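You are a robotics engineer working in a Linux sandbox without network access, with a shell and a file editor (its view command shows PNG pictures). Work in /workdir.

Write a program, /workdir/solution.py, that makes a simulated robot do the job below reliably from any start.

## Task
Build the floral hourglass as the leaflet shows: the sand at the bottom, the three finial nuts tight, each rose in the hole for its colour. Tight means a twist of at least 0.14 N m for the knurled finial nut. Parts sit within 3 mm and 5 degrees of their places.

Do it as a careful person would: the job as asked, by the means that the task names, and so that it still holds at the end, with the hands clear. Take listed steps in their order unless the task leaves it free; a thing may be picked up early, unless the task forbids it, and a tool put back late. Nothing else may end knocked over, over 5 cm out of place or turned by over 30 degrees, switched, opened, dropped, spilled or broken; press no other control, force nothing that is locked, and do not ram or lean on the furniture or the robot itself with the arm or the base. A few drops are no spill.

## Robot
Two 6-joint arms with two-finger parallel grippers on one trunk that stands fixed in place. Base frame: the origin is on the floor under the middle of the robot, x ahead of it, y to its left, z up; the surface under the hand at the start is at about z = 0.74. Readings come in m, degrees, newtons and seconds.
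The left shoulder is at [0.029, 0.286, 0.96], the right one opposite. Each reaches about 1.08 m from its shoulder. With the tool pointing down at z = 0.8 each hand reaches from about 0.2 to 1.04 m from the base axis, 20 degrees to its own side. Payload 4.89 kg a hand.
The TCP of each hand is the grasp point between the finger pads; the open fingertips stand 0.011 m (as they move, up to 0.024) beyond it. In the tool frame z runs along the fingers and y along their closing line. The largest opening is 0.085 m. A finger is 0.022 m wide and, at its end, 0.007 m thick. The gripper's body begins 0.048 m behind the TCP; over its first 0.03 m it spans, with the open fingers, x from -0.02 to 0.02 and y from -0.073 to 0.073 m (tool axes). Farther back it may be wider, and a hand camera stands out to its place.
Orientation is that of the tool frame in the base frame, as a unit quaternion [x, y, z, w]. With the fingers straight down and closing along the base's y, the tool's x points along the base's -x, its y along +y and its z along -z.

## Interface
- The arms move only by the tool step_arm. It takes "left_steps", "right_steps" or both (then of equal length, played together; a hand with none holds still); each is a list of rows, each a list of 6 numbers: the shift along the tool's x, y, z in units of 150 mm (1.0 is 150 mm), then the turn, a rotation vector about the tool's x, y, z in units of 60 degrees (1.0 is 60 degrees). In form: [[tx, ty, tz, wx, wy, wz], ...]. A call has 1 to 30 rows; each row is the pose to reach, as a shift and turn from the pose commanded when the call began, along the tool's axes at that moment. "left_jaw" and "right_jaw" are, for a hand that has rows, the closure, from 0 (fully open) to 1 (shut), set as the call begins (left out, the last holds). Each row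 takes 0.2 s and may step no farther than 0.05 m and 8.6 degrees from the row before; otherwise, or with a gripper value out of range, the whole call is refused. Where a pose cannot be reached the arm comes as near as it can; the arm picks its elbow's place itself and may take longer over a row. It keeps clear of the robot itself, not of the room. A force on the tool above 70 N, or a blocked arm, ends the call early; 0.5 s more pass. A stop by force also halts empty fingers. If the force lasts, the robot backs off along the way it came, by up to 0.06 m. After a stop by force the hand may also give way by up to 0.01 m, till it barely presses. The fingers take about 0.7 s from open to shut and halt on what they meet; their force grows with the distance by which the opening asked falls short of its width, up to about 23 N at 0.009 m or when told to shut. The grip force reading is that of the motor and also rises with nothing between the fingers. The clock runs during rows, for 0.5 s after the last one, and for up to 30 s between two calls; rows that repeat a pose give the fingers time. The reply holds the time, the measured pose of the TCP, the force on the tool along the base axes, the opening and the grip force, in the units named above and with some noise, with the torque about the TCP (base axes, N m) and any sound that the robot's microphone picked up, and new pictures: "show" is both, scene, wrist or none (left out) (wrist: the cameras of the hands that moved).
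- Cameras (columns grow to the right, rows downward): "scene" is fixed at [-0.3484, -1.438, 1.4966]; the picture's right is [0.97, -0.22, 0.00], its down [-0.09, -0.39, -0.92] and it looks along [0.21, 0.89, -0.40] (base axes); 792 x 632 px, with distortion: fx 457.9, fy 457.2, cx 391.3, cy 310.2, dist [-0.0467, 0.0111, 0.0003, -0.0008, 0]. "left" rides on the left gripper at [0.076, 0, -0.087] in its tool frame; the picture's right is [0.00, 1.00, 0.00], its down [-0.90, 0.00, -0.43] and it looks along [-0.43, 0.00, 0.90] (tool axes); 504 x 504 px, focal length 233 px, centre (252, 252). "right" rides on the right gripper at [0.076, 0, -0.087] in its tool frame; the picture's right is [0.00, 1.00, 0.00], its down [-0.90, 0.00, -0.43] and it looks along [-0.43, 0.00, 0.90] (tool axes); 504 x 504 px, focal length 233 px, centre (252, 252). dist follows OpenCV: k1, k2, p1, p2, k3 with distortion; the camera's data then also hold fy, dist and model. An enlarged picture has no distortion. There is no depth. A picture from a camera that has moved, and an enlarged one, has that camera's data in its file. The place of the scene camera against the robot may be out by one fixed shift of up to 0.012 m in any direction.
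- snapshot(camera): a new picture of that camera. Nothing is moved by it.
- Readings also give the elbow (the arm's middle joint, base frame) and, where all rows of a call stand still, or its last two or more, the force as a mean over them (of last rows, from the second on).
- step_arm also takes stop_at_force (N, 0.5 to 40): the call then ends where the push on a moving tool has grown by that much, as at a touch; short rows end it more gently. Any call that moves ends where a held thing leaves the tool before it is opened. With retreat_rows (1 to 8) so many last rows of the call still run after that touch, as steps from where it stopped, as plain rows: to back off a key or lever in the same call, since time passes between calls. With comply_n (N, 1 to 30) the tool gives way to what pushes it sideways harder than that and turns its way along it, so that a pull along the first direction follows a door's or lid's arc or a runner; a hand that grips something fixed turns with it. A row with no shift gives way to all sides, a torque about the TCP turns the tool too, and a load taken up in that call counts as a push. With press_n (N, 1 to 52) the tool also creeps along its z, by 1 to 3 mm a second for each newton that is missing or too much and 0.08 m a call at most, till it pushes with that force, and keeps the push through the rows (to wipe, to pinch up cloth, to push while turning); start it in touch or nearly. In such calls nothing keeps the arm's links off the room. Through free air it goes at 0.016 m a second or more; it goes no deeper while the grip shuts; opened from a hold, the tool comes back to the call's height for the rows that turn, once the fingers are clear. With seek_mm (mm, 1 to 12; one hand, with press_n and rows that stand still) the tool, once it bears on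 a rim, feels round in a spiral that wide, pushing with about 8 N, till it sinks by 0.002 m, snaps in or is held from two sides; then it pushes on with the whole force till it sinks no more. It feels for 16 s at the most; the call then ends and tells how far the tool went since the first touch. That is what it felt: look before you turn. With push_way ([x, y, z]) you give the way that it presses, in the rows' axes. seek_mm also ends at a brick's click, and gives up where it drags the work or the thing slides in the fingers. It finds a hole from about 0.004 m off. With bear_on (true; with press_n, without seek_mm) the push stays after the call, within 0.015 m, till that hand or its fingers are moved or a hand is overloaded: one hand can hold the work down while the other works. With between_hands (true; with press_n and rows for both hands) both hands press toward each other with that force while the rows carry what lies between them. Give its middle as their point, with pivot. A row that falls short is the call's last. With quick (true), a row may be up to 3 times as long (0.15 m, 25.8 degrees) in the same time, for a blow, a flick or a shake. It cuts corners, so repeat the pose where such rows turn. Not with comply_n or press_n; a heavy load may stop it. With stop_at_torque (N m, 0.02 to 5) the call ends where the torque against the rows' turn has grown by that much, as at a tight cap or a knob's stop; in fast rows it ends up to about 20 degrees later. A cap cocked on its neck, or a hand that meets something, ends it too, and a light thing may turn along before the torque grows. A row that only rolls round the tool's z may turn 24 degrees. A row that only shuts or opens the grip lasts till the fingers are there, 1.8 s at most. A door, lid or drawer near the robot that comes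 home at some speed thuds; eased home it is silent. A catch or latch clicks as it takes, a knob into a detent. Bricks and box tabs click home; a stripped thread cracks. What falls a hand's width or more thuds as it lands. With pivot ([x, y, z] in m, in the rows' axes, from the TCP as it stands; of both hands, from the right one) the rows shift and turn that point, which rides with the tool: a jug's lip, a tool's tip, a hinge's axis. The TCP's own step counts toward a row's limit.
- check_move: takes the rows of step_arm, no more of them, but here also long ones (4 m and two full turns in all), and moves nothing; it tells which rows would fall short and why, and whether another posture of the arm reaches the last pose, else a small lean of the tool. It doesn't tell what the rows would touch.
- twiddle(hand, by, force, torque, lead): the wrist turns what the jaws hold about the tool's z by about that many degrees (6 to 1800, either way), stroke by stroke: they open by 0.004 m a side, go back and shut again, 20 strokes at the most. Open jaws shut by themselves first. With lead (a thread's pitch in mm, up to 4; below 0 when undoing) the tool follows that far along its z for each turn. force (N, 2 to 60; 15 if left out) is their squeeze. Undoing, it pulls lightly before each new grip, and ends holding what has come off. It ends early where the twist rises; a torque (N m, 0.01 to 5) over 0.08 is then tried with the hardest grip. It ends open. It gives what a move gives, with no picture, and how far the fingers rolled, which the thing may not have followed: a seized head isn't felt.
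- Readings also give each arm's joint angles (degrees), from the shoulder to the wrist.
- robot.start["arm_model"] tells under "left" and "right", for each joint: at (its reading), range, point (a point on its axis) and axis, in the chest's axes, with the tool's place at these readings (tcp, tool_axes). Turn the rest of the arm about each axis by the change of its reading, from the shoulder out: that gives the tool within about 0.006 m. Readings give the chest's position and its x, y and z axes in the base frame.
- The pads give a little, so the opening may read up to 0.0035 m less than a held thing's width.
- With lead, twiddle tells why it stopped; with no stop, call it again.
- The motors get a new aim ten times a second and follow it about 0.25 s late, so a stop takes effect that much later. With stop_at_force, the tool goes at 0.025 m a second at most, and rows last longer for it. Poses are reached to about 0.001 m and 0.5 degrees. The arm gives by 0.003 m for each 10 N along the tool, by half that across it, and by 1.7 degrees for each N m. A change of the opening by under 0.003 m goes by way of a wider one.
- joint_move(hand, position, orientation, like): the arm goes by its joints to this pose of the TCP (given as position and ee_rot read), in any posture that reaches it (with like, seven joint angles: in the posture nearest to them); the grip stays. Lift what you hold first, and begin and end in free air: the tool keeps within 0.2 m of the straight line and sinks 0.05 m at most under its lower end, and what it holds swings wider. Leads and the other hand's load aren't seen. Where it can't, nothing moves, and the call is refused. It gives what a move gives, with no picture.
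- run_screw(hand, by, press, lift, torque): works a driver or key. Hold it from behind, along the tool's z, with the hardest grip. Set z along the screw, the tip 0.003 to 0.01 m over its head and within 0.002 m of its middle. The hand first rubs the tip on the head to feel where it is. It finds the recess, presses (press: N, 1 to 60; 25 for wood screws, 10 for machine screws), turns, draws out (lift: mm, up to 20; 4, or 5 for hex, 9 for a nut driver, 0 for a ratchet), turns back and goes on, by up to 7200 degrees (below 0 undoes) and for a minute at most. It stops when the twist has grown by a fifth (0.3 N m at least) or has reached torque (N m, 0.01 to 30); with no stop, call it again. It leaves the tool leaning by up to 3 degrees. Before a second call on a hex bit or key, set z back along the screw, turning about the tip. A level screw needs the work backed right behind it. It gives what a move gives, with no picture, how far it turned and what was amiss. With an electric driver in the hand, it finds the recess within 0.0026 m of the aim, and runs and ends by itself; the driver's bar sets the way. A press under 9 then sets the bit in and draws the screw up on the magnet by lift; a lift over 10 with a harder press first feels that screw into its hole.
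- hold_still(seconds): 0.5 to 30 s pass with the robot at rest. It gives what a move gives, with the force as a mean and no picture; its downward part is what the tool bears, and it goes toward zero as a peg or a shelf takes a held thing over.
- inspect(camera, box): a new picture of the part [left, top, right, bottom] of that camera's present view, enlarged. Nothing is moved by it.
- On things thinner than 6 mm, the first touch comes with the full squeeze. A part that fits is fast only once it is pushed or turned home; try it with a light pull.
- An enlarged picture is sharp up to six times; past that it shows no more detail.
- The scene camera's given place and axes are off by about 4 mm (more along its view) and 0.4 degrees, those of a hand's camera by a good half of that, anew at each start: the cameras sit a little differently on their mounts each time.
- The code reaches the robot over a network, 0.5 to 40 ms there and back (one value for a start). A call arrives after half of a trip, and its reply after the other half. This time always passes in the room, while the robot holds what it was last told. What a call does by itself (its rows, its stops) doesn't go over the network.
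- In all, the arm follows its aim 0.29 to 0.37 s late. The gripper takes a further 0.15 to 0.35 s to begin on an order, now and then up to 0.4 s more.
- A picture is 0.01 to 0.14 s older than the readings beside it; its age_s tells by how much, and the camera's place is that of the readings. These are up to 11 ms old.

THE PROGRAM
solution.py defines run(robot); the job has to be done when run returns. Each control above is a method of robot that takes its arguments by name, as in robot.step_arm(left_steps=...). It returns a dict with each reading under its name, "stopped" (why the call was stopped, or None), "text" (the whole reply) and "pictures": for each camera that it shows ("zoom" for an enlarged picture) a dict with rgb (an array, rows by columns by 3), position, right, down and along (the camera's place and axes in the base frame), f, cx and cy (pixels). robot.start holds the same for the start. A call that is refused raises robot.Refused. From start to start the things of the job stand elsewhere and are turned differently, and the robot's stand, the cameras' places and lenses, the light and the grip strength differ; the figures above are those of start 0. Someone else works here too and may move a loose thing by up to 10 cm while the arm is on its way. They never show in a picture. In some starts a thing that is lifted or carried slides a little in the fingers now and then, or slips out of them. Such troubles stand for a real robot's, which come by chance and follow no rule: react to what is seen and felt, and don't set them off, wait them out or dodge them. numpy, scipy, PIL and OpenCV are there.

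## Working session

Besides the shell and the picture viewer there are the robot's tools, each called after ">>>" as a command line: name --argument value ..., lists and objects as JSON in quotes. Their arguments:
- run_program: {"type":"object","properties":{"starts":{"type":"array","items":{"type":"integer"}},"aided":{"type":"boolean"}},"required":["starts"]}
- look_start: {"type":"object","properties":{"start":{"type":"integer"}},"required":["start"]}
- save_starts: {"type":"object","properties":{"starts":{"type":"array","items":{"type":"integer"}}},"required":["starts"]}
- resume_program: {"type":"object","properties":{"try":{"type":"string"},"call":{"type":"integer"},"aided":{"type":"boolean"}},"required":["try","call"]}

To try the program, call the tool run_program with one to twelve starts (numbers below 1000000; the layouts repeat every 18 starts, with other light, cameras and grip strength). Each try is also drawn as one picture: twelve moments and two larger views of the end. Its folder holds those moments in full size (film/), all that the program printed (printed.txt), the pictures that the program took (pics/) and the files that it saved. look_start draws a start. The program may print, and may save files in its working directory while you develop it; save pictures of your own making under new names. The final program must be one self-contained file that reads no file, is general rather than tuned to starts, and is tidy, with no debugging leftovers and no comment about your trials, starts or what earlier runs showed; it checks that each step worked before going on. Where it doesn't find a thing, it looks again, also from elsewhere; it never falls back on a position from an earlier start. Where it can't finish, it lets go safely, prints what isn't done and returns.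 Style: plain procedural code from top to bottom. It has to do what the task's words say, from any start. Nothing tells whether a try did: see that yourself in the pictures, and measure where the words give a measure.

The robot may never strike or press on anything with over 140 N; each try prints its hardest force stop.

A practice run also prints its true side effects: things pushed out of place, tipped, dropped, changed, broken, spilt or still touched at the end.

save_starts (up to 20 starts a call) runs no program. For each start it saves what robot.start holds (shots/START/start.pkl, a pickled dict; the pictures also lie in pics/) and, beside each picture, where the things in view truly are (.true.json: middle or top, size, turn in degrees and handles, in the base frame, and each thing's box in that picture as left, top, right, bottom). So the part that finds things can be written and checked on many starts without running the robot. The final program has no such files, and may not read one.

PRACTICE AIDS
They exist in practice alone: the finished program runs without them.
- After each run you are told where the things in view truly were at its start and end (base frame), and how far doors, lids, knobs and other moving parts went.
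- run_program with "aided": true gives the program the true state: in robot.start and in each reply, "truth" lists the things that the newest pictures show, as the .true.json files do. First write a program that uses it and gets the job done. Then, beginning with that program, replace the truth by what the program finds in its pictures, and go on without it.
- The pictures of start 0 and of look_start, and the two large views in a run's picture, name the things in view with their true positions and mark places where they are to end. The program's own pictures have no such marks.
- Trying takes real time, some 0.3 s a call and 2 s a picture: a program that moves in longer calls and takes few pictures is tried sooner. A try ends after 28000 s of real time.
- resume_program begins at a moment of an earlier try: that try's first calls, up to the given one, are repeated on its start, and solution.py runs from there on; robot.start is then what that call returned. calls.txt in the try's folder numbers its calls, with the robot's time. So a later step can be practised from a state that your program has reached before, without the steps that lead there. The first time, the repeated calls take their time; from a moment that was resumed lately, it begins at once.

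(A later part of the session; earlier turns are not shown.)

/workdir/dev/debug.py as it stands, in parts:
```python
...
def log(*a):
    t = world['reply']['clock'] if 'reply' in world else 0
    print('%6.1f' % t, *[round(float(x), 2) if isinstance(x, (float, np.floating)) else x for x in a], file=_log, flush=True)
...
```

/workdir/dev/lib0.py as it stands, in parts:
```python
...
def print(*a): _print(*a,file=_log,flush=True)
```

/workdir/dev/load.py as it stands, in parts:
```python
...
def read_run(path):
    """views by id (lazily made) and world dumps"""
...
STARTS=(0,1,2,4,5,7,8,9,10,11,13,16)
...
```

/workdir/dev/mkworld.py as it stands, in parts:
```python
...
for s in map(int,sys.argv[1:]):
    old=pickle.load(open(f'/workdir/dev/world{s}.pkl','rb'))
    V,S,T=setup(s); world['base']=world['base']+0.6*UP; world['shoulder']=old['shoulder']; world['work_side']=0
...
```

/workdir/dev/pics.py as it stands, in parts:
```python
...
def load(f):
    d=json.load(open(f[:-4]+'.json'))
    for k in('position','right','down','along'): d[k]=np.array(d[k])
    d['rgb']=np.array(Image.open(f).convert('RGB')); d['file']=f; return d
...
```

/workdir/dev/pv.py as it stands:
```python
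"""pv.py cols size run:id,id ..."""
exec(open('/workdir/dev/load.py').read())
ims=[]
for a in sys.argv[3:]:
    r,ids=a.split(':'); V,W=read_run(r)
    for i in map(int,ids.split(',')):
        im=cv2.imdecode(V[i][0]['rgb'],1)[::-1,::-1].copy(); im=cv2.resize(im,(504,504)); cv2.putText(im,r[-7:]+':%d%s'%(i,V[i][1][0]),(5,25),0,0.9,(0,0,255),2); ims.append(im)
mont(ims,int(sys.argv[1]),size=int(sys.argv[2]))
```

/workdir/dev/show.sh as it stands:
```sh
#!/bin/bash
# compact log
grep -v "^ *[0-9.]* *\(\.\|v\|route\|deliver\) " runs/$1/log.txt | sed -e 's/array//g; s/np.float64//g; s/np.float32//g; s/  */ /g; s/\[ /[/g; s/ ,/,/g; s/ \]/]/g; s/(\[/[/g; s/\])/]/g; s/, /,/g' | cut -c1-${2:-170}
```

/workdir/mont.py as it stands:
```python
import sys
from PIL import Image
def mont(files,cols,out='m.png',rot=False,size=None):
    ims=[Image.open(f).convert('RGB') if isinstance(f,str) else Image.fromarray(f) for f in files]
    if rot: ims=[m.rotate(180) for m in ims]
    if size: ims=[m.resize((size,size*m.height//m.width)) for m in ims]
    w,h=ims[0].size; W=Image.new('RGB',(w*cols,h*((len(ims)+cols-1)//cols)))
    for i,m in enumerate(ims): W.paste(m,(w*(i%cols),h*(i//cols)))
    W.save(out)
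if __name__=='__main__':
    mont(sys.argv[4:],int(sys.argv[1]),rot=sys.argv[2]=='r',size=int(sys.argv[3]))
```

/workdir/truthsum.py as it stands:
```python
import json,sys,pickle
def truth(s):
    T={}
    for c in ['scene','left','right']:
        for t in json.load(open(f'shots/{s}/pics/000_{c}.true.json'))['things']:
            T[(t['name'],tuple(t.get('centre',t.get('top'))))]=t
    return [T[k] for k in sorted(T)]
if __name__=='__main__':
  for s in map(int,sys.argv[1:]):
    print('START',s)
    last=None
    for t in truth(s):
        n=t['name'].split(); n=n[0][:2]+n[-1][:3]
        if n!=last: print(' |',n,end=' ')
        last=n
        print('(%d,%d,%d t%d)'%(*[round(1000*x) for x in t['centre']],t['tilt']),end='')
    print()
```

>>> run_program --starts '[2,3,6,7,8,9,10,12,14,15,16,17]'

```text
start 2: the simulator could not run this start; take another

start 3: the program ran to its end; ended at 1483 s after 763 calls; force stops 0; side effects: none; picture: runs/013_start3/film.png
truly, at the start (base frame, m): sand glass middle [0.58, 0.147, 0.801], turned -172.0 degrees; brass top cup middle [0.533, -0.25, 0.764], turned -90.0 degrees; fluted pillar sleeve middle [0.318, 0.159, 0.771], turned 107.0 degrees; fluted pillar sleeve middle [0.332, 0.225, 0.771], turned 25.0 degrees; large pearl bead middle [0.581, 0.057, 0.757], turned -151.0 degrees; fluted pillar sleeve middle [0.285, 0.302, 0.762], turned 60.0 degrees; fluted pillar sleeve middle [0.36, 0.353, 0.771], turned 160.0 degrees; large pearl bead middle [0.279, -0.13, 0.748], turned -75.0 degrees; fluted pillar sleeve middle [0.439, 0.442, 0.762], turned 158.0 degrees; fluted pillar sleeve middle [0.368, -0.009, 0.771], turned -114.0 degrees; large pearl bead middle [0.329, -0.291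, 0.757], turned -3.0 degrees; marble top plate middle [0.518, 0.265, 0.775], turned -90.0 degrees; pink silk rose head middle [0.379, -0.049, 0.76], turned -178.0 degrees; cream silk rose head middle [0.404, -0.275, 0.761], turned -73.0 degrees; pink silk rose head middle [0.573, -0.332, 0.76], turned 91.0 degrees; cream silk rose head middle [0.506, -0.512, 0.752], turned 15.0 degrees
truly, at the end (base frame, m): sand glass middle [0.475, -0.051, 0.825], turned -141.0 degrees; fluted pillar sleeve middle [0.454, -0.09, 0.795], turned 22.0 degrees; fluted pillar sleeve middle [0.453, -0.013, 0.795], turned -38.0 degrees; large pearl bead middle [0.453, -0.014, 0.826], turned -167.0 degrees; fluted pillar sleeve middle [0.519, -0.051, 0.857], turned 44.0 degrees; fluted pillar sleeve middle [0.455, -0.089, 0.857], turned 9.0 degrees; large pearl bead middle [0.455, -0.089, 0.826], turned 178.0 degrees; fluted pillar sleeve middle [0.52, -0.05, 0.795], turned 159.0 degrees; fluted pillar sleeve middle [0.452, -0.013, 0.857], turned -96.0 degrees; large pearl bead middle [0.52, -0.05, 0.826], turned 10.0 degrees; marble top plate middle [0.476, -0.051, 0.894], turned -88.0 degrees; pink silk rose head middle [0.491, 0.054, 0.777], turned 17.0 degrees; cream silk rose head middle [0.444, 0.032, 0.777], turned 92.0 degrees; pink silk rose head middle [0.448, -0.136, 0.777], turned 45.0 degrees; cream silk rose head middle [0.496, -0.155, 0.777], turned 7.0 degrees; orange silk rose head middle [0.476, -0.051, 0.912], turned 162.0 degrees

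start 6: the program ran to its end; ended at 1290 s after 635 calls; force stops 0; side effects: cloth basket was pushed out of place; picture: runs/013_start6/film.png
truly, at the start (base frame, m): sand glass middle [0.759, 0.161, 0.801], turned -13.0 degrees; brass top cup middle [0.733, -0.25, 0.764], turned -90.0 degrees; fluted pillar sleeve middle [0.78, 0.099, 0.771], turned -157.0 degrees; fluted pillar sleeve middle [0.827, 0.162, 0.762], turned 88.0 degrees; large pearl bead middle [0.774, -0.088, 0.757], turned -19.0 degrees; fluted pillar sleeve middle [0.677, 0.18, 0.771], turned -126.0 degrees; fluted pillar sleeve middle [0.819, 0.018, 0.762], turned -110.0 degrees; large pearl bead middle [0.585, 0.2, 0.757], turned -120.0 degrees; fluted pillar sleeve middle [0.473, 0.322, 0.746], turned 89.0 degrees; fluted pillar sleeve middle [0.716, 0.389, 0.762], turned 158.0 degrees; large pearl bead middle [0.484, 0.101, 0.748], turned 85.0 degrees; marble top plate middle [0.718, 0.265, 0.775], turned -90.0 degrees; pink silk rose head middle [0.578, -0.486, 0.751], turned 145.0 degrees; cream silk rose head middle [0.571, -0.414, 0.76], turned -61.0 degrees; pink silk rose head middle [0.776, -0.352, 0.76], turned 56.0 degrees; cream silk rose head middle [0.811, -0.512, 0.751], turned -124.0 degrees
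truly, at the end (base frame, m): sand glass middle [0.678, -0.051, 0.825], turned 16.0 degrees; brass top cup middle [0.678, -0.05, 0.875], turned -90.0 degrees; fluted pillar sleeve middle [0.656, -0.012, 0.857], turned 174.0 degrees; fluted pillar sleeve middle [0.656, -0.012, 0.795], turned 52.0 degrees; large pearl bead middle [0.655, -0.012, 0.826], turned 78.0 degrees; fluted pillar sleeve middle [0.721, -0.051, 0.795], turned -110.0 degrees; fluted pillar sleeve middle [0.721, -0.051, 0.857], turned -79.0 degrees; large pearl bead middle [0.722, -0.051, 0.826], turned -107.0 degrees; fluted pillar sleeve middle [0.655, -0.088, 0.857], turned 98.0 degrees; fluted pillar sleeve middle [0.655, -0.088, 0.795], turned -58.0 degrees; large pearl bead middle [0.656, -0.089, 0.826], turned 136.0 degrees; marble top plate middle [0.677, -0.051, 0.894], turned -90.0 degrees; pink silk rose head middle [0.696, 0.054, 0.777], turned -76.0 degrees; cream silk rose head middle [0.648, 0.035, 0.777], turned 32.0 degrees; pink silk rose head middle [0.776, -0.351, 0.761], turned 56.0 degrees; cream silk rose head middle [0.767, -0.479, 0.751], turned 66.0 degrees
Trying again: the fingers met something above the cream rose
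Trying again: no clear way for the right arm
Trying again: no clear way for the right arm
Trying again: no clear way for the right arm
Trying again: no clear way for the right arm
Trying again: no clear way for the right arm
Trying again: no clear way for the right arm
Trying again: no clear way for the right arm
Trying again: no clear way for the right arm
Trying again: no clear way for the right arm
Trying again: no clear way for the right arm
Trying again: no clear way for the right arm
Trying again: no clear way for the right arm
Traceback (most recent call last):
  File "solution.py", line 1737, in run
    try: _run(robot)
         ~~~~^^^^^^^
  File "solution.py", line 1702, in run
    fit_part(seat)
    ~~~~~~~~^^^^^^
  File "solution.py", line 1693, in fit_part
    raise LookupError("the %s could not be fitted" % NAMES[kind])
LookupError: the cream rose could not be fitted

start 7: the program ran to its end; ended at 6204 s after 4226 calls; force stops 0; side effects: hg high2 is still touched; picture: runs/013_start7/film.png
truly, at the start (base frame, m): sand glass middle [0.847, 0.011, 0.801], turned -175.0 degrees; brass top cup middle [0.783, -0.25, 0.764], turned -90.0 degrees; fluted pillar sleeve middle [0.515, 0.088, 0.762], turned 60.0 degrees; fluted pillar sleeve middle [0.694, 0.118, 0.771], turned 169.0 degrees; large pearl bead middle [0.699, 0.358, 0.757], turned -99.0 degrees; fluted pillar sleeve middle [0.627, 0.088, 0.771], turned 86.0 degrees; fluted pillar sleeve middle [0.872, 0.26, 0.746], turned 74.0 degrees; large pearl bead middle [0.536, 0.237, 0.748], turned 15.0 degrees; fluted pillar sleeve middle [0.628, 0.255, 0.771], turned -36.0 degrees; fluted pillar sleeve middle [0.646, 0.163, 0.771], turned 5.0 degrees; large pearl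 bead middle [0.55, 0.309, 0.757], turned -9.0 degrees; marble top plate middle [0.768, 0.265, 0.775], turned -90.0 degrees; pink silk rose head middle [0.642, -0.336, 0.76], turned -175.0 degrees; cream silk rose head middle [0.686, -0.445, 0.761], turned 80.0 degrees; pink silk rose head middle [0.579, -0.299, 0.773], turned -130.0 degrees; cream silk rose head middle [0.681, -0.508, 0.752], turned 115.0 degrees
truly, at the end (base frame, m): sand glass middle [0.738, -0.053, 0.825], turned -134.0 degrees; brass top cup middle [0.732, -0.053, 0.878], turned -91.0 degrees; fluted pillar sleeve middle [0.774, 0.156, 0.771], turned 142.0 degrees; fluted pillar sleeve middle [0.791, -0.038, 0.779], turned 128.0 degrees; large pearl bead middle [0.699, 0.358, 0.757], turned -99.0 degrees; fluted pillar sleeve middle [0.697, 0.139, 0.771], turned -173.0 degrees; fluted pillar sleeve middle [0.872, 0.26, 0.746], turned 74.0 degrees; large pearl bead middle [0.536, 0.237, 0.748], turned 15.0 degrees; fluted pillar sleeve middle [0.698, 0.2, 0.771], turned -127.0 degrees; fluted pillar sleeve middle [0.701, -0.014, 0.924], turned -82.0 degrees; large pearl bead middle [0.55, 0.309, 0.757], turned -9.0 degrees; marble top plate middle [0.768, 0.266, 0.775], turned -90.0 degrees; pink silk rose head middle [0.646, -0.334, 0.761], turned -172.0 degrees; cream silk rose head middle [0.685, -0.448, 0.761], turned 80.0 degrees; pink silk rose head middle [0.579, -0.299, 0.773], turned -130.0 degrees; cream silk rose head middle [0.681, -0.508, 0.752], turned 115.0 degrees
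Trying again: the glass does not go in
Trying again: the sleeve does not go in
Trying again: the sleeve does not go in
Trying again: the sleeve does not go in
Trying again: the sleeve does not go in
Trying again: the sleeve does not go in
Trying again: the sleeve does not go in
Trying again: the sleeve does not go in
Trying again: the sleeve does not go in
Trying again: the sleeve does not go in
Trying again: the sleeve does not go in
Trying again: the sleeve does not go in
Trying again: the sleeve does not go in
Traceback (most recent call last):
  File "solution.py", line 1737, in run
    try: _run(robot)
         ~~~~^^^^^^^
  File "solution.py", line 1702, in run
    fit_part(seat)
    ~~~~~~~~^^^^^^
  File "solution.py", line 1693, in fit_part
    raise LookupError("the %s could not be fitted" % NAMES[kind])
LookupError: the sleeve could not be fitted

start 8: the program did not end by itself; ended at 81 s after 60 calls; force stops 0; side effects: none; picture: runs/013_start8/film.png
truly, at the start (base frame, m): sand glass middle [0.543, 0.129, 0.801], turned 2.0 degrees; brass top cup middle [0.633, -0.25, 0.764], turned -90.0 degrees; fluted pillar sleeve middle [0.464, -0.003, 0.771], turned 32.0 degrees; fluted pillar sleeve middle [0.717, 0.182, 0.762], turned -46.0 degrees; large pearl bead middle [0.411, 0.122, 0.757], turned -157.0 degrees; fluted pillar sleeve middle [0.519, 0.271, 0.771], turned 2.0 degrees; fluted pillar sleeve middle [0.461, 0.299, 0.771], turned 81.0 degrees; large pearl bead middle [0.389, 0.378, 0.748], turned 38.0 degrees; fluted pillar sleeve middle [0.724, 0.228, 0.746], turned -103.0 degrees; fluted pillar sleeve middle [0.374, 0.102, 0.762], turned 35.0 degrees; large pearl bead middle [0.493, 0.195, 0.757], turned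 156.0 degrees; marble top plate middle [0.618, 0.265, 0.775], turned -90.0 degrees; pink silk rose head middle [0.451, -0.101, 0.774], turned -162.0 degrees; cream silk rose head middle [0.719, -0.408, 0.756], turned 109.0 degrees; pink silk rose head middle [0.492, -0.297, 0.761], turned 105.0 degrees; cream silk rose head middle [0.388, -0.415, 0.751], turned 79.0 degrees
truly, at the end (base frame, m): sand glass middle [0.543, 0.129, 0.801], turned 2.0 degrees; brass top cup middle [0.633, -0.25, 0.764], turned -90.0 degrees; fluted pillar sleeve middle [0.464, -0.003, 0.771], turned 32.0 degrees; fluted pillar sleeve middle [0.717, 0.182, 0.762], turned -46.0 degrees; large pearl bead middle [0.411, 0.122, 0.757], turned -157.0 degrees; fluted pillar sleeve middle [0.519, 0.271, 0.771], turned 2.0 degrees; fluted pillar sleeve middle [0.461, 0.299, 0.771], turned 81.0 degrees; large pearl bead middle [0.389, 0.378, 0.748], turned 38.0 degrees; fluted pillar sleeve middle [0.724, 0.228, 0.746], turned -103.0 degrees; fluted pillar sleeve middle [0.374, 0.102, 0.762], turned 35.0 degrees; large pearl bead middle [0.493, 0.195, 0.757], turned 156.0 degrees; marble top plate middle [0.618, 0.265, 0.775], turned -90.0 degrees; pink silk rose head middle [0.451, -0.101, 0.774], turned -162.0 degrees; cream silk rose head middle [0.719, -0.408, 0.756], turned 109.0 degrees; pink silk rose head middle [0.492, -0.297, 0.761], turned 105.0 degrees; cream silk rose head middle [0.388, -0.415, 0.751], turned 79.0 degrees

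start 9: the program ran to its end; ended at 2072 s after 963 calls; force stops 0; side effects: none; picture: runs/013_start9/film.png
truly, at the start (base frame, m): sand glass middle [0.953, 0.09, 0.786], turned -53.0 degrees; brass top cup middle [0.833, -0.25, 0.764], turned -90.0 degrees; fluted pillar sleeve middle [0.603, 0.296, 0.771], turned -15.0 degrees; fluted pillar sleeve middle [0.625, 0.014, 0.771], turned 69.0 degrees; large pearl bead middle [0.712, 0.196, 0.757], turned -8.0 degrees; fluted pillar sleeve middle [0.684, 0.09, 0.771], turned -63.0 degrees; fluted pillar sleeve middle [0.628, 0.331, 0.771], turned -163.0 degrees; large pearl bead middle [0.733, 0.345, 0.757], turned 142.0 degrees; fluted pillar sleeve middle [0.595, 0.383, 0.762], turned 3.0 degrees; fluted pillar sleeve middle [0.609, 0.167, 0.771], turned -43.0 degrees; large pearl bead middle [0.684, -0.028, 0.757], turned 69.0 degrees; marble top plate middle [0.818, 0.265, 0.775], turned -90.0 degrees; pink silk rose head middle [0.909, -0.115, 0.752], turned 52.0 degrees; cream silk rose head middle [0.602, -0.058, 0.761], turned 0.0 degrees; pink silk rose head middle [0.893, -0.38, 0.757], turned -63.0 degrees; cream silk rose head middle [0.803, -0.481, 0.752], turned -126.0 degrees
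truly, at the end (base frame, m): sand glass middle [0.781, -0.051, 0.825], turned -138.0 degrees; fluted pillar sleeve middle [0.759, -0.09, 0.795], turned -4.0 degrees; marble top plate middle [0.781, -0.05, 0.894], turned -89.0 degrees; pink silk rose head middle [0.91, -0.115, 0.751], turned 49.0 degrees; cream silk rose head middle [0.573, -0.094, 0.751], turned -144.0 degrees; pink silk rose head middle [0.894, -0.38, 0.757], turned -63.0 degrees; cream silk rose head middle [0.802, -0.481, 0.752], turned -123.0 degrees; orange silk rose head middle [0.628, -0.156, 0.761], turned -75.0 degrees; knurled finial nut middle [0.571, -0.127, 0.75], turned -107.0 degrees; hourglass board middle [0.748, -0.05, 0.755], turned -90.0 degrees; marble hourglass base middle [0.781, -0.051, 0.822], turned -89.0 degrees
Trying again: the fingers missed the bead
Trying again: the bead is not where it was
Trying again: the nut does not go in
Trying again: the nut is not where it was
Trying again: there is no way to take the nut
Trying again: there is no way to take the nut
Trying again: there is no way to take the nut
Trying again: there is no way to take the nut
Trying again: there is no way to take the nut
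Trying again: there is no way to take the nut
Trying again: there is no way to take the nut
Trying again: there is no way to take the nut
Trying again: there is no way to take the nut
Trying again: there is no way to take the nut
Trying again: there is no way to take the nut
Trying again: there is no way to take the nut
Traceback (most recent call last):
  File "solution.py", line 1737, in run
    try: _run(robot)
         ~~~~^^^^^^^
  File "solution.py", line 1702, in run
    fit_part(seat)
    ~~~~~~~~^^^^^^
  File "solution.py", line 1693, in fit_part
    raise LookupError("the %s could not be fitted" % NAMES[kind])
LookupError: the nut could not be fitted

start 10: the simulator could not run this start; take another

start 12: the simulator could not run this start; take another

start 14: the simulator could not run this start; take another

start 15: the simulator could not run this start; take another

start 16: the simulator could not run this start; take another

start 17: the simulator could not run this start; take another
```

```bash
cd /workdir; ls runs/013*/ | head -30 | tr '\n' ' '; tail -3 runs/013_start8/log.txt | cut -c1-200; tail -3 runs/013_start8/printed.txt; dev/show.sh 013_start7 140 | grep -v found | sed -n '3p;5,50p' | grep -v "plan\|last look"
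```

```text
runs/013_start10/: log.txt pics printed.txt solution.py views.pkl  runs/013_start12/: log.txt pics printed.txt solution.py views.pkl  runs/013_start14/: log.txt pics printed.txt solution.py views.pkl  runs/013_start15/: log.txt pics printed.txt solution.py views.pkl  runs/013_start16/: log.txt   51.8   found pin(513.2,259.8,754.9 t0/-145 s0.78)
  51.8 STEP glass [578.1 -50.  824.9]
  51.8     route 2 20 -116.47
 90.3 calibrated 0.98 [727.7 -50.5 772.8] 0.01 [[-0.5,2.7,-3.1,-0.1,-0.1,-0.1,0.4,0.4,-0.4,-0.1],[-0.8,0.8,-0.1,-0.2,0.,0.,-0.2,-0.4,0.4,0.]
 90.3 STEP glass [727.7 -50.5 825.1]
 126.9 look glass(847.0,10.5,800.4 t0/-30 s0.83) -> glass(846.5,10.3,801.0 t0/-68 s0.86) 0.2 [37,38]
 138.2 gripped 49.2 50 [1.7 0.7 0.4]
 144.4 held [([-0.3,-0.1,0.2],(0.7),[0.91,0.83],([-0.2,-0.1,0.2],(0.7),[0.91,0.83]] [40,41]
 154.8 slide False 15.24 entry 9 [-2.8 12.6 -0.]
 159.8 slide False 15.74 entry 9 [-3.3 10.8 -0.]
 164.1 slide False 15.64 entry 9 [-8.3 15.9 -0.]
 169.3 slide False 14.85 entry 9 [-5.4 11.9 -0.]
 174.7 held [([0.5,-0.5,-0.3],(0.6),[0.85,0.81],([0.5,-0.5,-0.3],(0.6),[0.85,0.81]] [42,43]
 186.6 slide False 7.68 entry 9 [-0.1 -0. 0.]
 191.0 slide False 7.77 entry 9 [0.2 0.7 0.]
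 196.3 slide False 7.88 entry 9 [0.3 -0.1 0.]
 200.9 slide False 7.6 entry 9 [0. 0. 0.]
 210.3 slide False 7.38 entry 9 [0.6 0. 0.]
 214.7 slide False 7.37 entry 9 [0.2 -0.3 0.]
 219.9 slide False 7.57 entry 9 [0.4 -0.1 0.]
 224.6 slide False 7.48 entry 9 [0.4 -0.5 0.]
 236.2 slide False 7.48 entry 9 [0. -0.2 0.]
 240.5 slide False 7.88 entry 9 [-0.1 -0.7 0.]
 245.8 slide False 7.48 entry 9 [-0. -0.3 0.]
 250.3 slide False 7.48 entry 9 [-0.1 -0.2 0.]
 263.2 slide False 7.57 entry 9 [0.3 -0.2 0.]
 267.6 slide False 7.49 entry 9 [0.2 0.1 0.]
 272.8 slide False 7.48 entry 9 [0. -0.2 0.]
 277.4 slide False 7.67 entry 9 [0. -0.2 0.]
 290.1 slide False 7.67 entry 9 [0.2 -0.4 0.]
 294.7 slide False 7.38 entry 9 [0.1 -0.2 0.]
 299.9 slide False 7.28 entry 9 [0.3 -0. 0.]
 304.4 slide False 7.58 entry 9 [0.5 -0.2 0.]
 317.2 slide False 7.58 entry 9 [0.3 0.1 0.]
 321.7 slide False 7.78 entry 9 [0.5 -0.2 0.]
 326.2 slide False 7.58 entry 9 [0.2 -0.2 0.]
 330.9 slide False 7.48 entry 9 [0.3 -0.4 0.]
 337.0 held [([1.3,0.4,-0.2],(2.6),[0.86,0.82],([1.3,0.4,-0.2],(2.5),[0.86,0.82]] [44,45]
 347.4 slide False 8.01 entry 9 [0.1 0. 0.]
 352.6 slide False 7.71 entry 9 [-0.3 0.2 0.]
 357.3 slide False 8.12 entry 9 [0.1 -0.4 0.]
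 362.0 slide False 8.01 entry 9 [0.6 0.1 0.]
 374.1 slide False 14.62 entry 9 [-1.8 2.9 -0.]
 378.3 slide False 14.91 entry 9 [-2. 0.2 -0.]
 382.5 slide False 15.11 entry 9 [-8.5 4.1 -0.]
 386.8 slide False 14.92 entry 9 [-2.8 0.9 -0.]
 398.5 slide False 8.01 entry 9 [-0.1 -0.1 0.]
 402.9 slide False 7.92 entry 9 [-0.1 0.3 0.]
```

```bash
cd /workdir; for s in 2 10 12 14 15 16 17 8; do echo $s $(stat -c %y runs/013_start$s/log.txt | cut -c12-19) $(tail -1 runs/013_start$s/log.txt | cut -c1-70) $(tail -c 100 runs/013_start$s/printed.txt); done; for s in 3 6 7 9; do stat -c %y runs/013_start$s/log.txt | cut -c12-19; done; cat /sys/fs/cgroup/memory.events /sys/fs/cgroup/memory.peak 2>/dev/null | tr '\n' ' '; free -m | head -2; grep -n "" runs/013_start7/log.txt | awk -F: '$2+0>138 && $2+0<156' | cut -c1-190 | tr -s ' '; python3 dev/pv.py 4 330 013_start7:40,41,42,43
```

```text
2 18:35:21 52.8 board [-180. -409.5 120. 409.5]
10 18:38:36 53.8 board [-180. -409.5 120. 409.5]
12 18:35:23 53.5 board [-180. -409.5 120. 409.5]
14 18:38:36 53.3 board [-180. -409.5 120. 409.5]
15 18:38:33 54.1 board [-180. -409.5 121.5 409.5]
16 18:35:29 52.8 board [-180. -409.5 120. 411. ]
17 18:36:05 51.9 board [-180. -409.5 120. 409.5]
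8 18:36:05 51.8 route 2 20 -116.47
19:25:49
19:21:41
21:35:01
19:40:27
               total        used        free      shared  buff/cache   available
Mem:            3984         276        3798          13          67        3708
131: 138.2 . 68 l 1 {'left_jaw': 1.0} [848.5 11.2 848.8] F [0.0, 0.0, -0.6] Tz 0.01 gap 49.2 j7 -26.7 
132: 138.2 gripped 49.2 50 [1.7 0.7 0.4]
133: 140.5 . 69 l 4 {'stop_at_force': 12} [848.3 11.2 860.6] F [-0.7, 0.8, -0.8] Tz -0.01 gap 49.2 j7 -26.7 
134: 142.0 . 70 l 3 {} [848.6 12.2 904.7] F [0.1, -0.4, -0.8] Tz -0.01 gap 49.0 j7 -26.7 
135: 142.0 deliver -0.57 180.01
136: 142.0 route 2 20 -0.74
137: 144.4 . 71 l 8 {} [730.5 -46.7 904.6] F [9.3, 2.8, 0.8] Tz -0.31 gap 49.0 j7 25.4 
138: 144.4 v 40 l
139: 144.4 v 41 r
140: 144.4 held [(array([-0.3, -0.1, 0.2]), np.float64(0.7), [0.91, 0.83]), (array([-0.2, -0.1, 0.2]), np.float64(0.7), [0.91, 0.83])] [40, 41]
141: 146.5 . 74 l 2 {} [727.5 -52.2 889.4] F [8.9, -4.3, 3.9] Tz -0.27 gap 49.0 j7 26.1 
142: 148.6 . 75 l 2 {} [727.3 -51.9 889.2] F [10.1, -10.3, 4.2] Tz -0.26 gap 49.0 j7 26.1 
143: 149.8 . 76 l 2 {} [727. -51.5 889.3] F [9.2, -16.1, 6.3] Tz -0.18 gap 49.0 j7 26.0 
144: 151.1 . 77 l 2 {} [728. -49.3 889.2] F [10.8, -16.5, 7.2] Tz -0.23 gap 49.2 j7 25.5 
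145: 153.6 . 79 l 16 {'stop_at_force': 4} [729.7 -49.8 888.4] F [9.2, -3.2, -2.8] Tz -0.26 gap 48.7 j7 25.7 stopped in row 4 (left hand): the force on the tool changed by as much as wa
146: 154.8 slide False 15.24 entry 9 [-2.8 12.6 -0. ]
```

View /workdir/m.png

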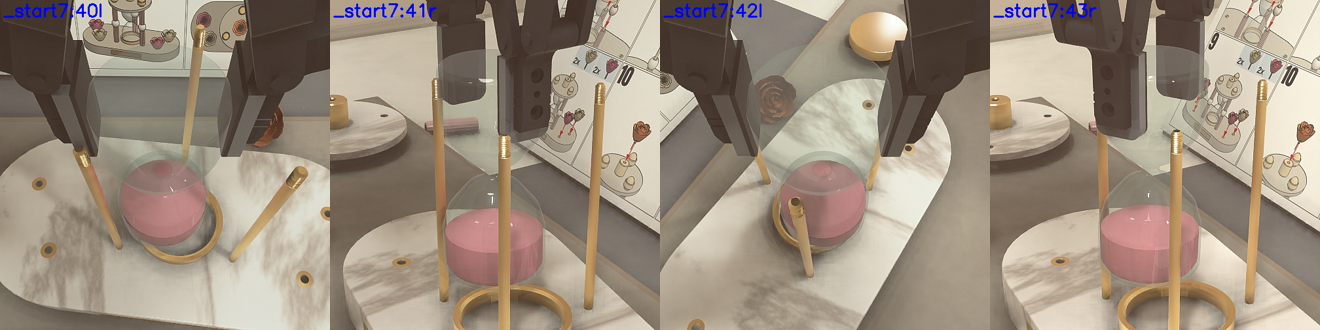

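```bash
cd /workdir; cat > dev/sum.py <<'E'
"""one line per step"""
import sys,re
import numpy as np
num=lambda s:[float(x) for x in re.findall(r'-?\d+\.?\d*',re.sub(r'float\d+','',s))]
for r in sys.argv[1:]:
    print('==',r); out=''; F=(0,0)
    for l in open(f'/workdir/runs/{r}/log.txt'):
        w=l.split()
        if len(w)<2: continue
        k=w[1]; rest=l.split(k,1)[1]
        if k=='STEP':
            if out: print(out,'F%.0f@%d'%F if F[0]>5 else '')
            out='%4.0f %s'%(float(w[0]),w[2][:5]); F=(0,0)
        elif not out: continue
        elif k=='.':
            f=num(rest.split(' F ')[1].split(']')[0]); F=max(F,(np.hypot(*f[:2]),int(w[2])))
        elif k=='look': m=re.findall(r't(\d+)/\S+ s(\S+)\)',rest)[1]; out+=' [t%s %s'%(m[0],m[1][1:])
        elif k=='plan': out+=' %s%.0f%s]'%(w[2][0],float(w[3]),'' if 'direct' in l else 'S')
        elif k=='held':
            n=num(rest.split('])]')[0]); n=n[:len(n)//2]; out+=' h(%g,%g,%g|%.0f|%s)'%(*n[:4],','.join('%.0f'%(10*x) for x in n[4:]))
        elif k=='slide': n=num(rest); out+=' %s%.0f'%(w[2][0],n[0])+('(%.0f,%.0f)'%(n[2],n[3]) if np.hypot(n[2],n[3])>1.5 else '')
        elif k=='seated': n=num(rest); out+=' s%.0f,%.0f'%(10*n[3],10*n[7])
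        elif k=='thread': out+=' th%s'%w[2]
        elif k=='stroke': out+=' /%.1f'%float(w[2])
        elif k=='twiddle': out+=' tw%.1f:%s%s'%(float(w[2]),w[3][:-2],'!' if 'asked' in l else '' if 'None' in l else '?'+rest[-40:].strip())
        elif k=='follow': n=num(rest); out+=' b(%g,%g,%g|%.0f)'%(*n[:3],10*n[3])
        elif k in('SETBACK','SEARCH'): out+=' '+k[:4]+':'+rest.strip()[-22:]
        if len(out)>420: out=out[:420]
    print(out,'F%.0f@%d'%F,'end',l[:20])
E
python3 dev/sum.py 013_start3 013_start6; python3 dev/sum.py 013_start9
```

```text
== 013_start3
  92 glass [t0 .89 l-1] h(-0,-0.1,-0.1|0|9,8) F-0 s9,7 
 163 cup [t0 .90 r-1] h(0,1.2,-0.1|0|4,8) F-1 s9,8 
 204 sleev [t0 .88 l-1] h(0.5,-0.8,-0.8|0|6,9) T46 s0,9 
 252 sleev [t0 .91 l-1] h(-0.3,1.3,-1.3|2|2,8) F123 F123 F122 F113 h(0.3,1.5,0.6|1|5,8) T45 s6,9 
 321 sleev [t0 .87 l-1] h(0.6,-0.4,-0.5|1|8,8) T44 s0,5 
 361 bead [t0 .93 r-1] h(0.2,-0.6,-0.1|1|8,7) F33 T28(1,-2) s2,6 
 410 bead [t0 .94 l-1] h(0.4,1.2,-0.7|1|0,6) F76 T29 s7,8 
 454 bead [t0 .90 r-1] h(-0.2,0.1,0.7|5|0,0) T28 s1,2 
 497 sleev [t0 .87 l-1] h(0.7,1.1,-1|0|7,9) F51 F1(0,2) s7,9 
 546 sleev [t0 .79 l-1] h(-0.2,1.7,-1.1|0|6,9) F51 F51 F1 s5,8 
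 598 sleev [t0 .86 l-1] h(0,1.6,-0.5|1|8,8) F59 F-0(2,-2) s6,9 
 644 plate [t0 .91 l-1] h(0.1,1.9,0.2|0|7,7) F6 F-0 s8,7 
 689 nut [t0 .90 r-2] h(-0.6,-0.7,0.4|1|6,4) F5 th5.09 /3.8 /3.0 /2.4 /1.9 /1.0 tw0.5:8! s8,8 
 827 nut [t0 .93 r-2] h(-0.4,-0.7,-0.1|2|2,7) F5 th1.85 /4.5 /3.5 /3.2 /2.8 /1.4 tw1.2:0! s8,8 F5@478
 958 nut [t0 .87 r-3] h(-0.8,-0.1,-0.2|0|4,5) F9 th0.31 h(0.1,0.1,-0.1|0|3,5) F5(-0,2) th6.41 /3.4 /2.1 /1.2 /0.8 /-0.0 tw0.8:219! s8,7 
1139 pink [t65 .72 r-16S] [t65 .93 r-3] h(0.1,-0.1,-0.6|1|9,8) F0 s5,4 
1234 cream [t63 .82 r-4] h(-0.8,1.8,-0.5|3|6,4,7) F0 s8,4 
1292 cream [t63 .69 r-3] h(0.8,-1.2,0.2|2|9,9,7) F0 s4,2 
1346 pink [t65 .78 r-4] h(0.4,0.9,0.5|1|9,8,7) F20 F20 F20 F20 h(0.2,-0.1,-0.2|0|8,9,7) F1 s8,5 
1427 orang [t77 .85 r-3] h(0,-0.4,1|0|7,6) F19(-1,-1) F-0 s5,5 F1@753 end 1483.5       . 763 r
== 013_start6
 119 glass [t0 .87 l-1] h(0.2,-0.2,0.3|0|9,8) F-0 s9,7 
 186 cup [t0 .92 r-1] h(0.2,-0.2,0.2|0|6,9) F-0 s9,8 
 229 sleev [t0 .84 l-1] h(0,-0.4,-0.4|0|7,8) T46 s0,9 
 270 sleev [t0 .87 l-1] h(-0.3,-0.9,-0.3|0|6,9) T45 s7,9 
 306 sleev [t0 .87 l-1] h(0.4,0.7,0.1|1|8,8) F63 F52 T46 s0,6 
 356 bead [t0 .91 l-1] h(0.1,0.4,-0.8|4|7,5) F69 T28 s0,8 
 403 bead [t0 .93 r-1] h(0.9,-0.8,0.1|3|0,5) F57 T28(0,-3) s0,5 
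 449 bead [t0 .92 l-2] h(0.2,0.1,-0.7|1|7,3) F77 F77 T28 s7,6 
 498 sleev [t0 .87 l-1] h(0.3,0.5,-0.4|0|7,8) F0 s6,9 
 538 sleev [t0 .88 l-1] h(-0.1,0.1,-0.2|0|6,8) F-0 s4,9 
 574 sleev [t90 .90 l-8] h(1,-0.1,-0.3|1|5,8) F5(-2,3) F0 s7,9 
 616 plate [t0 .91 l-1] h(-0.1,-0.1,0.7|0|7,8) F6 F6(1,-2) F6 F-1 s8,8 
 669 nut [t0 .89 r-2] h(-0.3,0.3,-0|2|7,5) F5(0,2) th5.94 /3.5 /2.6 /1.9 /1.8 /0.5 tw-0.2:9! s8,8 
 810 nut [t0 .90 r-3] h(0.1,-0.3,-0.5|2|4,5) F6 th3.91 /4.3 /3.3 /2.8 /2.4 /1.2 /1.0 /0.9 /-0.1 tw-0.1:42! s7,8 
 980 nut [t0 .88 r-3] h(-0.9,-0,0.5|4|2,7) F8 th0.1 h(0.3,-0.5,-0.3|2|3,6) F5(-1,2) th5.87 /4.2 /3.3 /2.7 /2.0 /1.3 tw0.6:16! s8,8 F8@555
1156 pink [t64 .82 r-5] h(-0.5,-1,1.4|1|9,0,8) F18(-3,-1) F-0 s5,5 
1220 cream [t65 .82 r-5] SETB:g above the cream rose [t65 .73 r-7] h(1.1,-0.3,-0.4|2|7,9) F18 F-1 s5,5 
1289 cream SETB: way for the right arm SETB: way for the right arm SETB: way for the right arm SETB: way for the right arm SETB: way for the right arm SETB: way for the right arm SETB: way for the right arm SETB: way for the right arm SETB: way for the right arm SETB: way for the right arm SETB: way for the right arm SETB: way for the right arm F0@0 end 

== 013_start9
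 117 glass [t61 .81 l-14S] [t2 .87 l-1] h(1.8,-0.5,0.3|2|8,8) F-0 s7,6 
 219 cup [t0 .91 r-1] h(0.6,1.6,0.3|0|5,9) F-1 s9,9 
 261 sleev [t0 .89 l-3] h(-0.7,-0.7,-0.6|1|4,8) F122 F121 F72(-1,-3) T45(0,2) s7,9 
 317 sleev [t0 .87 l-1] h(1,-0.2,-0.3|0|6,8) F121 F81(-3,-0) F62 T45(2,3) s6,8 
 372 sleev [t0 .79 l-2] h(1.1,0.7,-1.2|1|7,8) F61(0,-3) T46(0,3) s6,5 
 419 bead [t0 .92 r-3] h(-0.3,-0.3,-0.5|1|9,5) F68 F60 T29 s0,5 
 470 bead [t0 .89 l-1] h(1,0.3,-0.4|1|0,6) F76 F77(0,2) F77 T28 s7,7 
 528 bead [t0 .93 l-2] SETB:ingers missed the bead [t0 .03 SEAR: SETB:ad is not where it was [t0 .94 l-1] h(-0.5,0.4,-0.8|6|7,4) F77 F65(3,-2) T27(-2,0) s6,6 
 642 sleev [t0 .90 l-1] h(-0,-0.5,-1|0|7,8) F59 F51 F18(-5,3) T0(-2,3) s3,9 
 694 sleev [t0 .90 l-1] h(0.1,-0.2,-0.7|0|7,9) F51 F29(2,-2) F-0 s5,8 
 744 sleev [t0 .85 l-2] h(0.4,0.2,-0.4|2|7,8) F36(-0,-2) F11(-1,-3) F-0 s6,9 
 793 plate [t0 .90 l-1] h(0.1,-0.2,0.4|0|6,7) F6 F6(2,-1) F-1 s8,7 
 835 nut [t0 .89 r-7S] [t0 .89 r-2] h(-0.2,0.8,-0.1|0|7,4) F5(-2,0) th5.01 /3.2 /2.3 /1.6 /0.9 /0.3 tw-0.3:1! s4,8 F7@530
1005 nut [t0 .87 r-2] h(-1.2,0.9,0.7|1|3,5) T-5 th-3.17 h(0.8,-0.4,-1.5|2|1,3) T-5 th0.49 T-5 th0.15 T-6 th0.47 T-5 th0.09 T-7 th0.26 T-6 th0.24 h(-0.3,0.5,0.1|2|0,3) T-6 th0.13 T-4 th0.2 T-6 th0.51 T-4 th0.4 T-6 th0.51 T-5 th0.48 T-4 th0.31 T-6 th0.29 T-6 th0.37 SETB:the nut does not go in [t0 .00 SEAR: SETB:ut is not where it was [t120 .73 r-16S] [t91 .65 r-11S] [t0 .93 r-2] h(-0.1,-0.4,-0.3|1|4,6) F5(3,2) th8.97 / 
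1755 nut [t117 .71 SETB:no way to take the nut [t116 .70 SETB:no way to take the nut [t116 .73 SETB:no way to take the nut [t115 .70 SETB:no way to take the nut [t115 .69 SETB:no way to take the nut [t117 .70 SETB:no way to take the nut [t116 .71 SETB:no way to take the nut [t115 .65 SETB:no way to take the nut [t117 .69 SETB:no way to take the nut [t116 .70 SETB:no way to take the nut [t116 .70 SETB:no way to take t F1@932 end 
```

```bash
cd /workdir; awk '$1+0>1220 && $1+0<1291' runs/013_start6/log.txt | grep -v " v [0-9]" | sed 's/Tz [-0-9.]* //; s/stopped in row/STOP/; s/np.float64//g' | tr -s ' ' | cut -c1-150 | awk 'NR<=27 || /NO ROUTE/' | head -29; python3 dev/pv.py 4 380 013_start6:22,$(grep "look cream" runs/013_start6/log.txt | head -2 | grep -o "[0-9, ]*]*$" | tr -d '] ' | paste -sd, | sed 's/,[0-9]*\([0-9][0-9][0-9]\)$/,\1/')
```

```text
1225.1 . 598 r 19 {'right_jaw': 0.0} [ 798.3 -441.4 854.7] F [0.3, -0.9, -0.6] gap 85.0 j7 -12.1 
1225.1 route 2 20 -2.6
1227.2 . 600 r 5 {'right_jaw': 0.0} [ 800.9 -582.7 850.2] F [0.1, -0.3, 0.1] gap 85.0 j7 -23.5 
1227.2 look cream(810.6,-511.9,751.9 t65/-98 s0.89) -> cream(810.3,-511.8,751.6 t65/-99 s0.82) -0.03 [152, 153]
1227.2 plan right -4.88 ((56, 1, 0), 6.4, 2.2, -2.2) lean 15.61 direct
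1227.2 route 2 20 -22.4
1232.1 . 602 r 14 {'right_jaw': 0.35} [ 804.8 -526. 829.9] F [0.0, 0.8, -0.2] gap 55.0 j7 70.4 
1232.1 last look cream(810.3,-511.8,751.7 t65/-99 s0.76) 0.71 154
1233.7 . 604 r 2 {} [ 804.7 -525. 827.9] F [1.1, -0.5, -0.7] gap 55.0 j7 69.8 
1235.4 . 605 r 16 {'stop_at_force': 5} [ 804.2 -524.8 814.3] F [0.4, 0.5, 0.6] gap 55.0 j7 70.5 STOP 5 (right hand): the force on the tool changed by 
1235.4 SETBACK the fingers met something above the cream rose
1235.4 route 2 20 0.0
1240.3 . 606 r 14 {'right_jaw': 0.0} [ 619.4 -484.2 849.3] F [0.2, -0.5, 0.1] gap 85.0 j7 -20.3 
1240.3 route 2 20 -0.93
1242.4 . 608 r 5 {'right_jaw': 0.0} [ 620.8 -343.1 847.4] F [0.2, -0.1, 0.0] gap 85.0 j7 -5.9 
1242.4 look cream(570.6,-414.9,760.6 t64/-126 s0.90) -> cream(570.0,-414.1,759.8 t65/-127 s0.73) -0.16 [155, 156]
1242.4 plan right -7.29 ((56, 1, 7), 4.4, 3.9, -2.6) lean 15.9 direct
1242.4 route 2 20 -12.44
1250.2 . 610 r 17 {'right_jaw': 0.35} [ 555.5 -432.8 836.2] F [0.3, 0.2, 0.9] gap 55.2 j7 99.5 
1250.2 last look cream(570.0,-414.5,760.3 t65/-126 s0.84) 0.88 157
1251.8 . 612 r 2 {} [ 555.1 -429.8 835.4] F [-0.5, 0.4, 0.2] gap 55.2 j7 100.2 
1255.8 . 613 r 16 {'stop_at_force': 5} [ 555.4 -430.1 780.1] F [0.5, -0.4, -0.1] gap 55.2 j7 100.2 
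1257.8 . 614 r 1 {'right_jaw': 1.0} [ 555.4 -430.2 780.1] F [0.7, 0.7, 0.2] gap 39.8 j7 100.2 
1257.8 gripped 39.8 39 [ 0.2 -0.1 -0.3]
1259.4 . 615 r 4 {'stop_at_force': 12} [ 554.6 -430.9 792.6] F [-0.3, 0.0, -0.6] gap 39.8 j7 100.0 
1260.9 . 616 r 3 {} [ 555.1 -430.6 834.8] F [0.3, 0.3, 0.4] gap 39.8 j7 100.1 
1260.9 route 4 20 0.0
1289.3 NO ROUTE [641.2 37.2 860.6] [ 799. -441.9 851.9] [(5.546357822418213), (30.0)] False [ 0.8 -0.2 -0.6] [ 0.6 -0. -0.8]
1289.3 NO ROUTE [641.2 37.2 860.6] [ 799. -441.9 851.9] [(5.546357822418213), (30.0)] False [ 0.8 -0.2 -0.6] [ 0.6 -0. -0.8]
```

View /workdir/m.png

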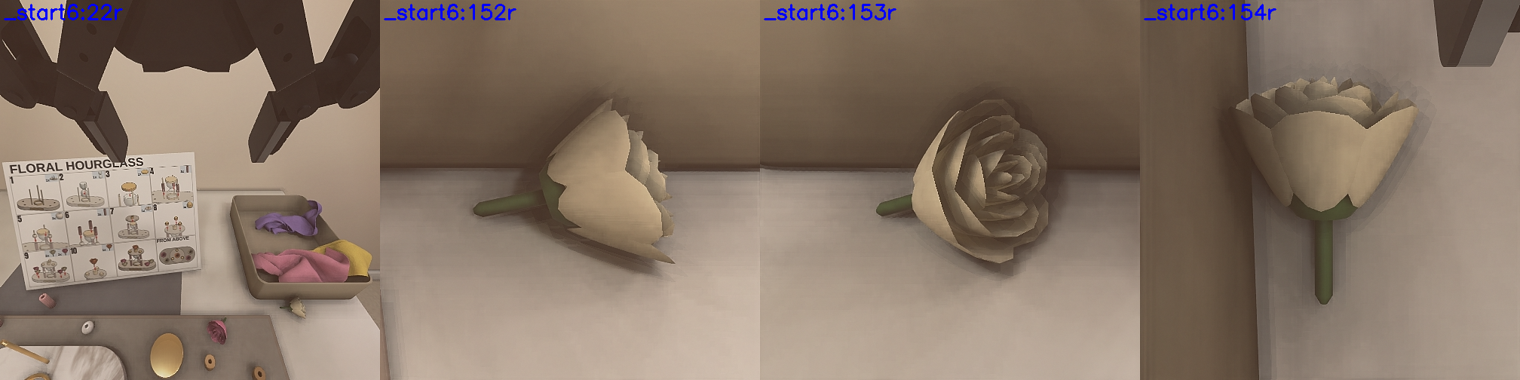

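```bash
cd /workdir; export OMP_NUM_THREADS=1 OPENBLAS_NUM_THREADS=1; grep -l -i basket shots/*/pics/*.true.json | head -3; awk '$1+0>1015 && $1+0<1062' runs/013_start9/log.txt | grep -v " v [0-9]\|route" | sed 's/Tz [-0-9.]* //; s/stopped in row/STOP/; s/np.float64//g; s/array//g' | tr -s ' ' | cut -c1-150 | head -22; cat > /tmp/a.py <<'E'
exec(open('/workdir/dev/load.py').read())
ims=[]
ws=[read_run(f'013_start{s}')[1][0][1] for s in (3,6,7,9)]+[pickle.load(open(f'dev/world{s}.pkl','rb')) for s in STARTS]
for w in ws:
    F=w['fixed']; F=F[F[:,3]==5]; F=F[np.argsort(F[:,2])]; im=np.full((200,200,3),255,np.uint8)
    for p in F[:,:3]-w['base']:
        cv2.circle(im,(int((-p[1]-250)/2.2),int((520-p[0])/2.2)),1,(int(np.clip((p[2]+32)*3,0,255)),0,int(np.clip(255-(p[2]+32)*3,0,255))),-1)
    ims.append(im)
mont(ims,8,out='m0.png')
V,W=read_run('013_start9')
import re
l=[l for l in open('runs/013_start9/log.txt') if ' held ' in l and 1015<float(l.split()[0])<1100]
ids=sum([eval(x[x.rindex('['):]) for x in l[:2]],[])
mont([cv2.imdecode(V[i][0]['rgb'],1) for i in ids],4,out='m1.png',rot=True,size=400)
mont(['m0.png','m1.png'],1)
E
python3 /tmp/a.py
```

```text
1015.9 . 565 r 4 {'right_jaw': 0.56} [ 566.8 -198.4 828.9] F [0.4, 0.6, -0.4] gap 37.9 j7 -5.4 
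1015.9 last look nut(568.0,-199.2,751.3 t0/-162 s0.80) 0.71 159
1017.6 . 567 r 2 {} [ 568. -198.1 824.4] F [-0.2, 0.3, 0.1] gap 37.9 j7 -5.3 
1019.8 . 568 r 2 {} [ 569. -199.3 825.6] F [-1.2, 0.3, -0.7] gap 37.9 j7 -5.8 
1023.8 . 569 r 16 {'stop_at_force': 5} [ 568. -196.5 769.4] F [-0.2, 0.1, -0.1] gap 37.9 j7 -5.2 
1025.3 . 570 r 1 {'right_jaw': 1.0} [ 568.9 -197. 769.7] F [-0.2, -0.2, 0.3] gap 20.4 j7 -5.2 
1025.3 gripped 20.4 21.8 [ 0.9 2.2 -0.9]
1026.9 . 571 r 4 {'stop_at_force': 12} [ 568.8 -196.9 781.9] F [-0.2, -0.4, -0.1] gap 20.4 j7 -5.2 
1028.5 . 572 r 3 {} [ 569. -199.2 823.5] F [-0.1, -0.6, 0.6] gap 20.4 j7 -5.5 
1028.5 deliver -0.95 0.08
1034.7 . 573 r 27 {} [754.3 -11.9 945.2] F [0.4, -0.1, 0.2] gap 20.4 j7 -159.2 
1034.7 held [(([-1.2, 0.9, 0.7]), (1.1), [0.32, 0.46]), (([ 0.7, 0.2, 13.4]), (5.7), [0.57, 0.26])] [160, 161]
1036.7 . 576 r 2 {} [750.1 -14. 941.5] F [0.8, 0.2, 0.3] gap 20.4 j7 -158.6 
1038.0 . 577 r 2 {} [751.4 -14.6 940.3] F [-1.1, 0.3, -0.2] gap 20.4 j7 -158.7 
1039.3 . 578 r 2 {} [749.9 -12.8 942.1] F [-0.2, 0.0, 0.2] gap 20.4 j7 -158.5 
1040.5 . 579 r 2 {} [750.3 -14.3 942.3] F [0.2, -0.9, 0.2] gap 20.4 j7 -159.1 
1045.6 . 581 r 15 {'stop_at_force': 4} [751.7 -13.4 924.1] F [2.6, -1.0, 1.3] gap 20.4 j7 -158.6 
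1046.8 slide True -4.79 entry 6.7 [ 1.4 -0.2 0. ]
1047.8 . 583 r 1 {} [752. -13.4 923.9] F [1.4, 0.3, 2.1] gap 20.4 j7 -158.7 
1051.5 . 584 r 14 {'stop_at_torque': 0.1} [751.5 -12.8 924.2] F [0.8, 1.9, 4.4] gap 20.4 j7 168.3 
1053.1 . 585 r 4 {} [751.3 -13. 924.2] F [-0.4, -0.6, 3.5] gap 20.4 j7 168.3 
1054.3 thread -3.17 0.0
```

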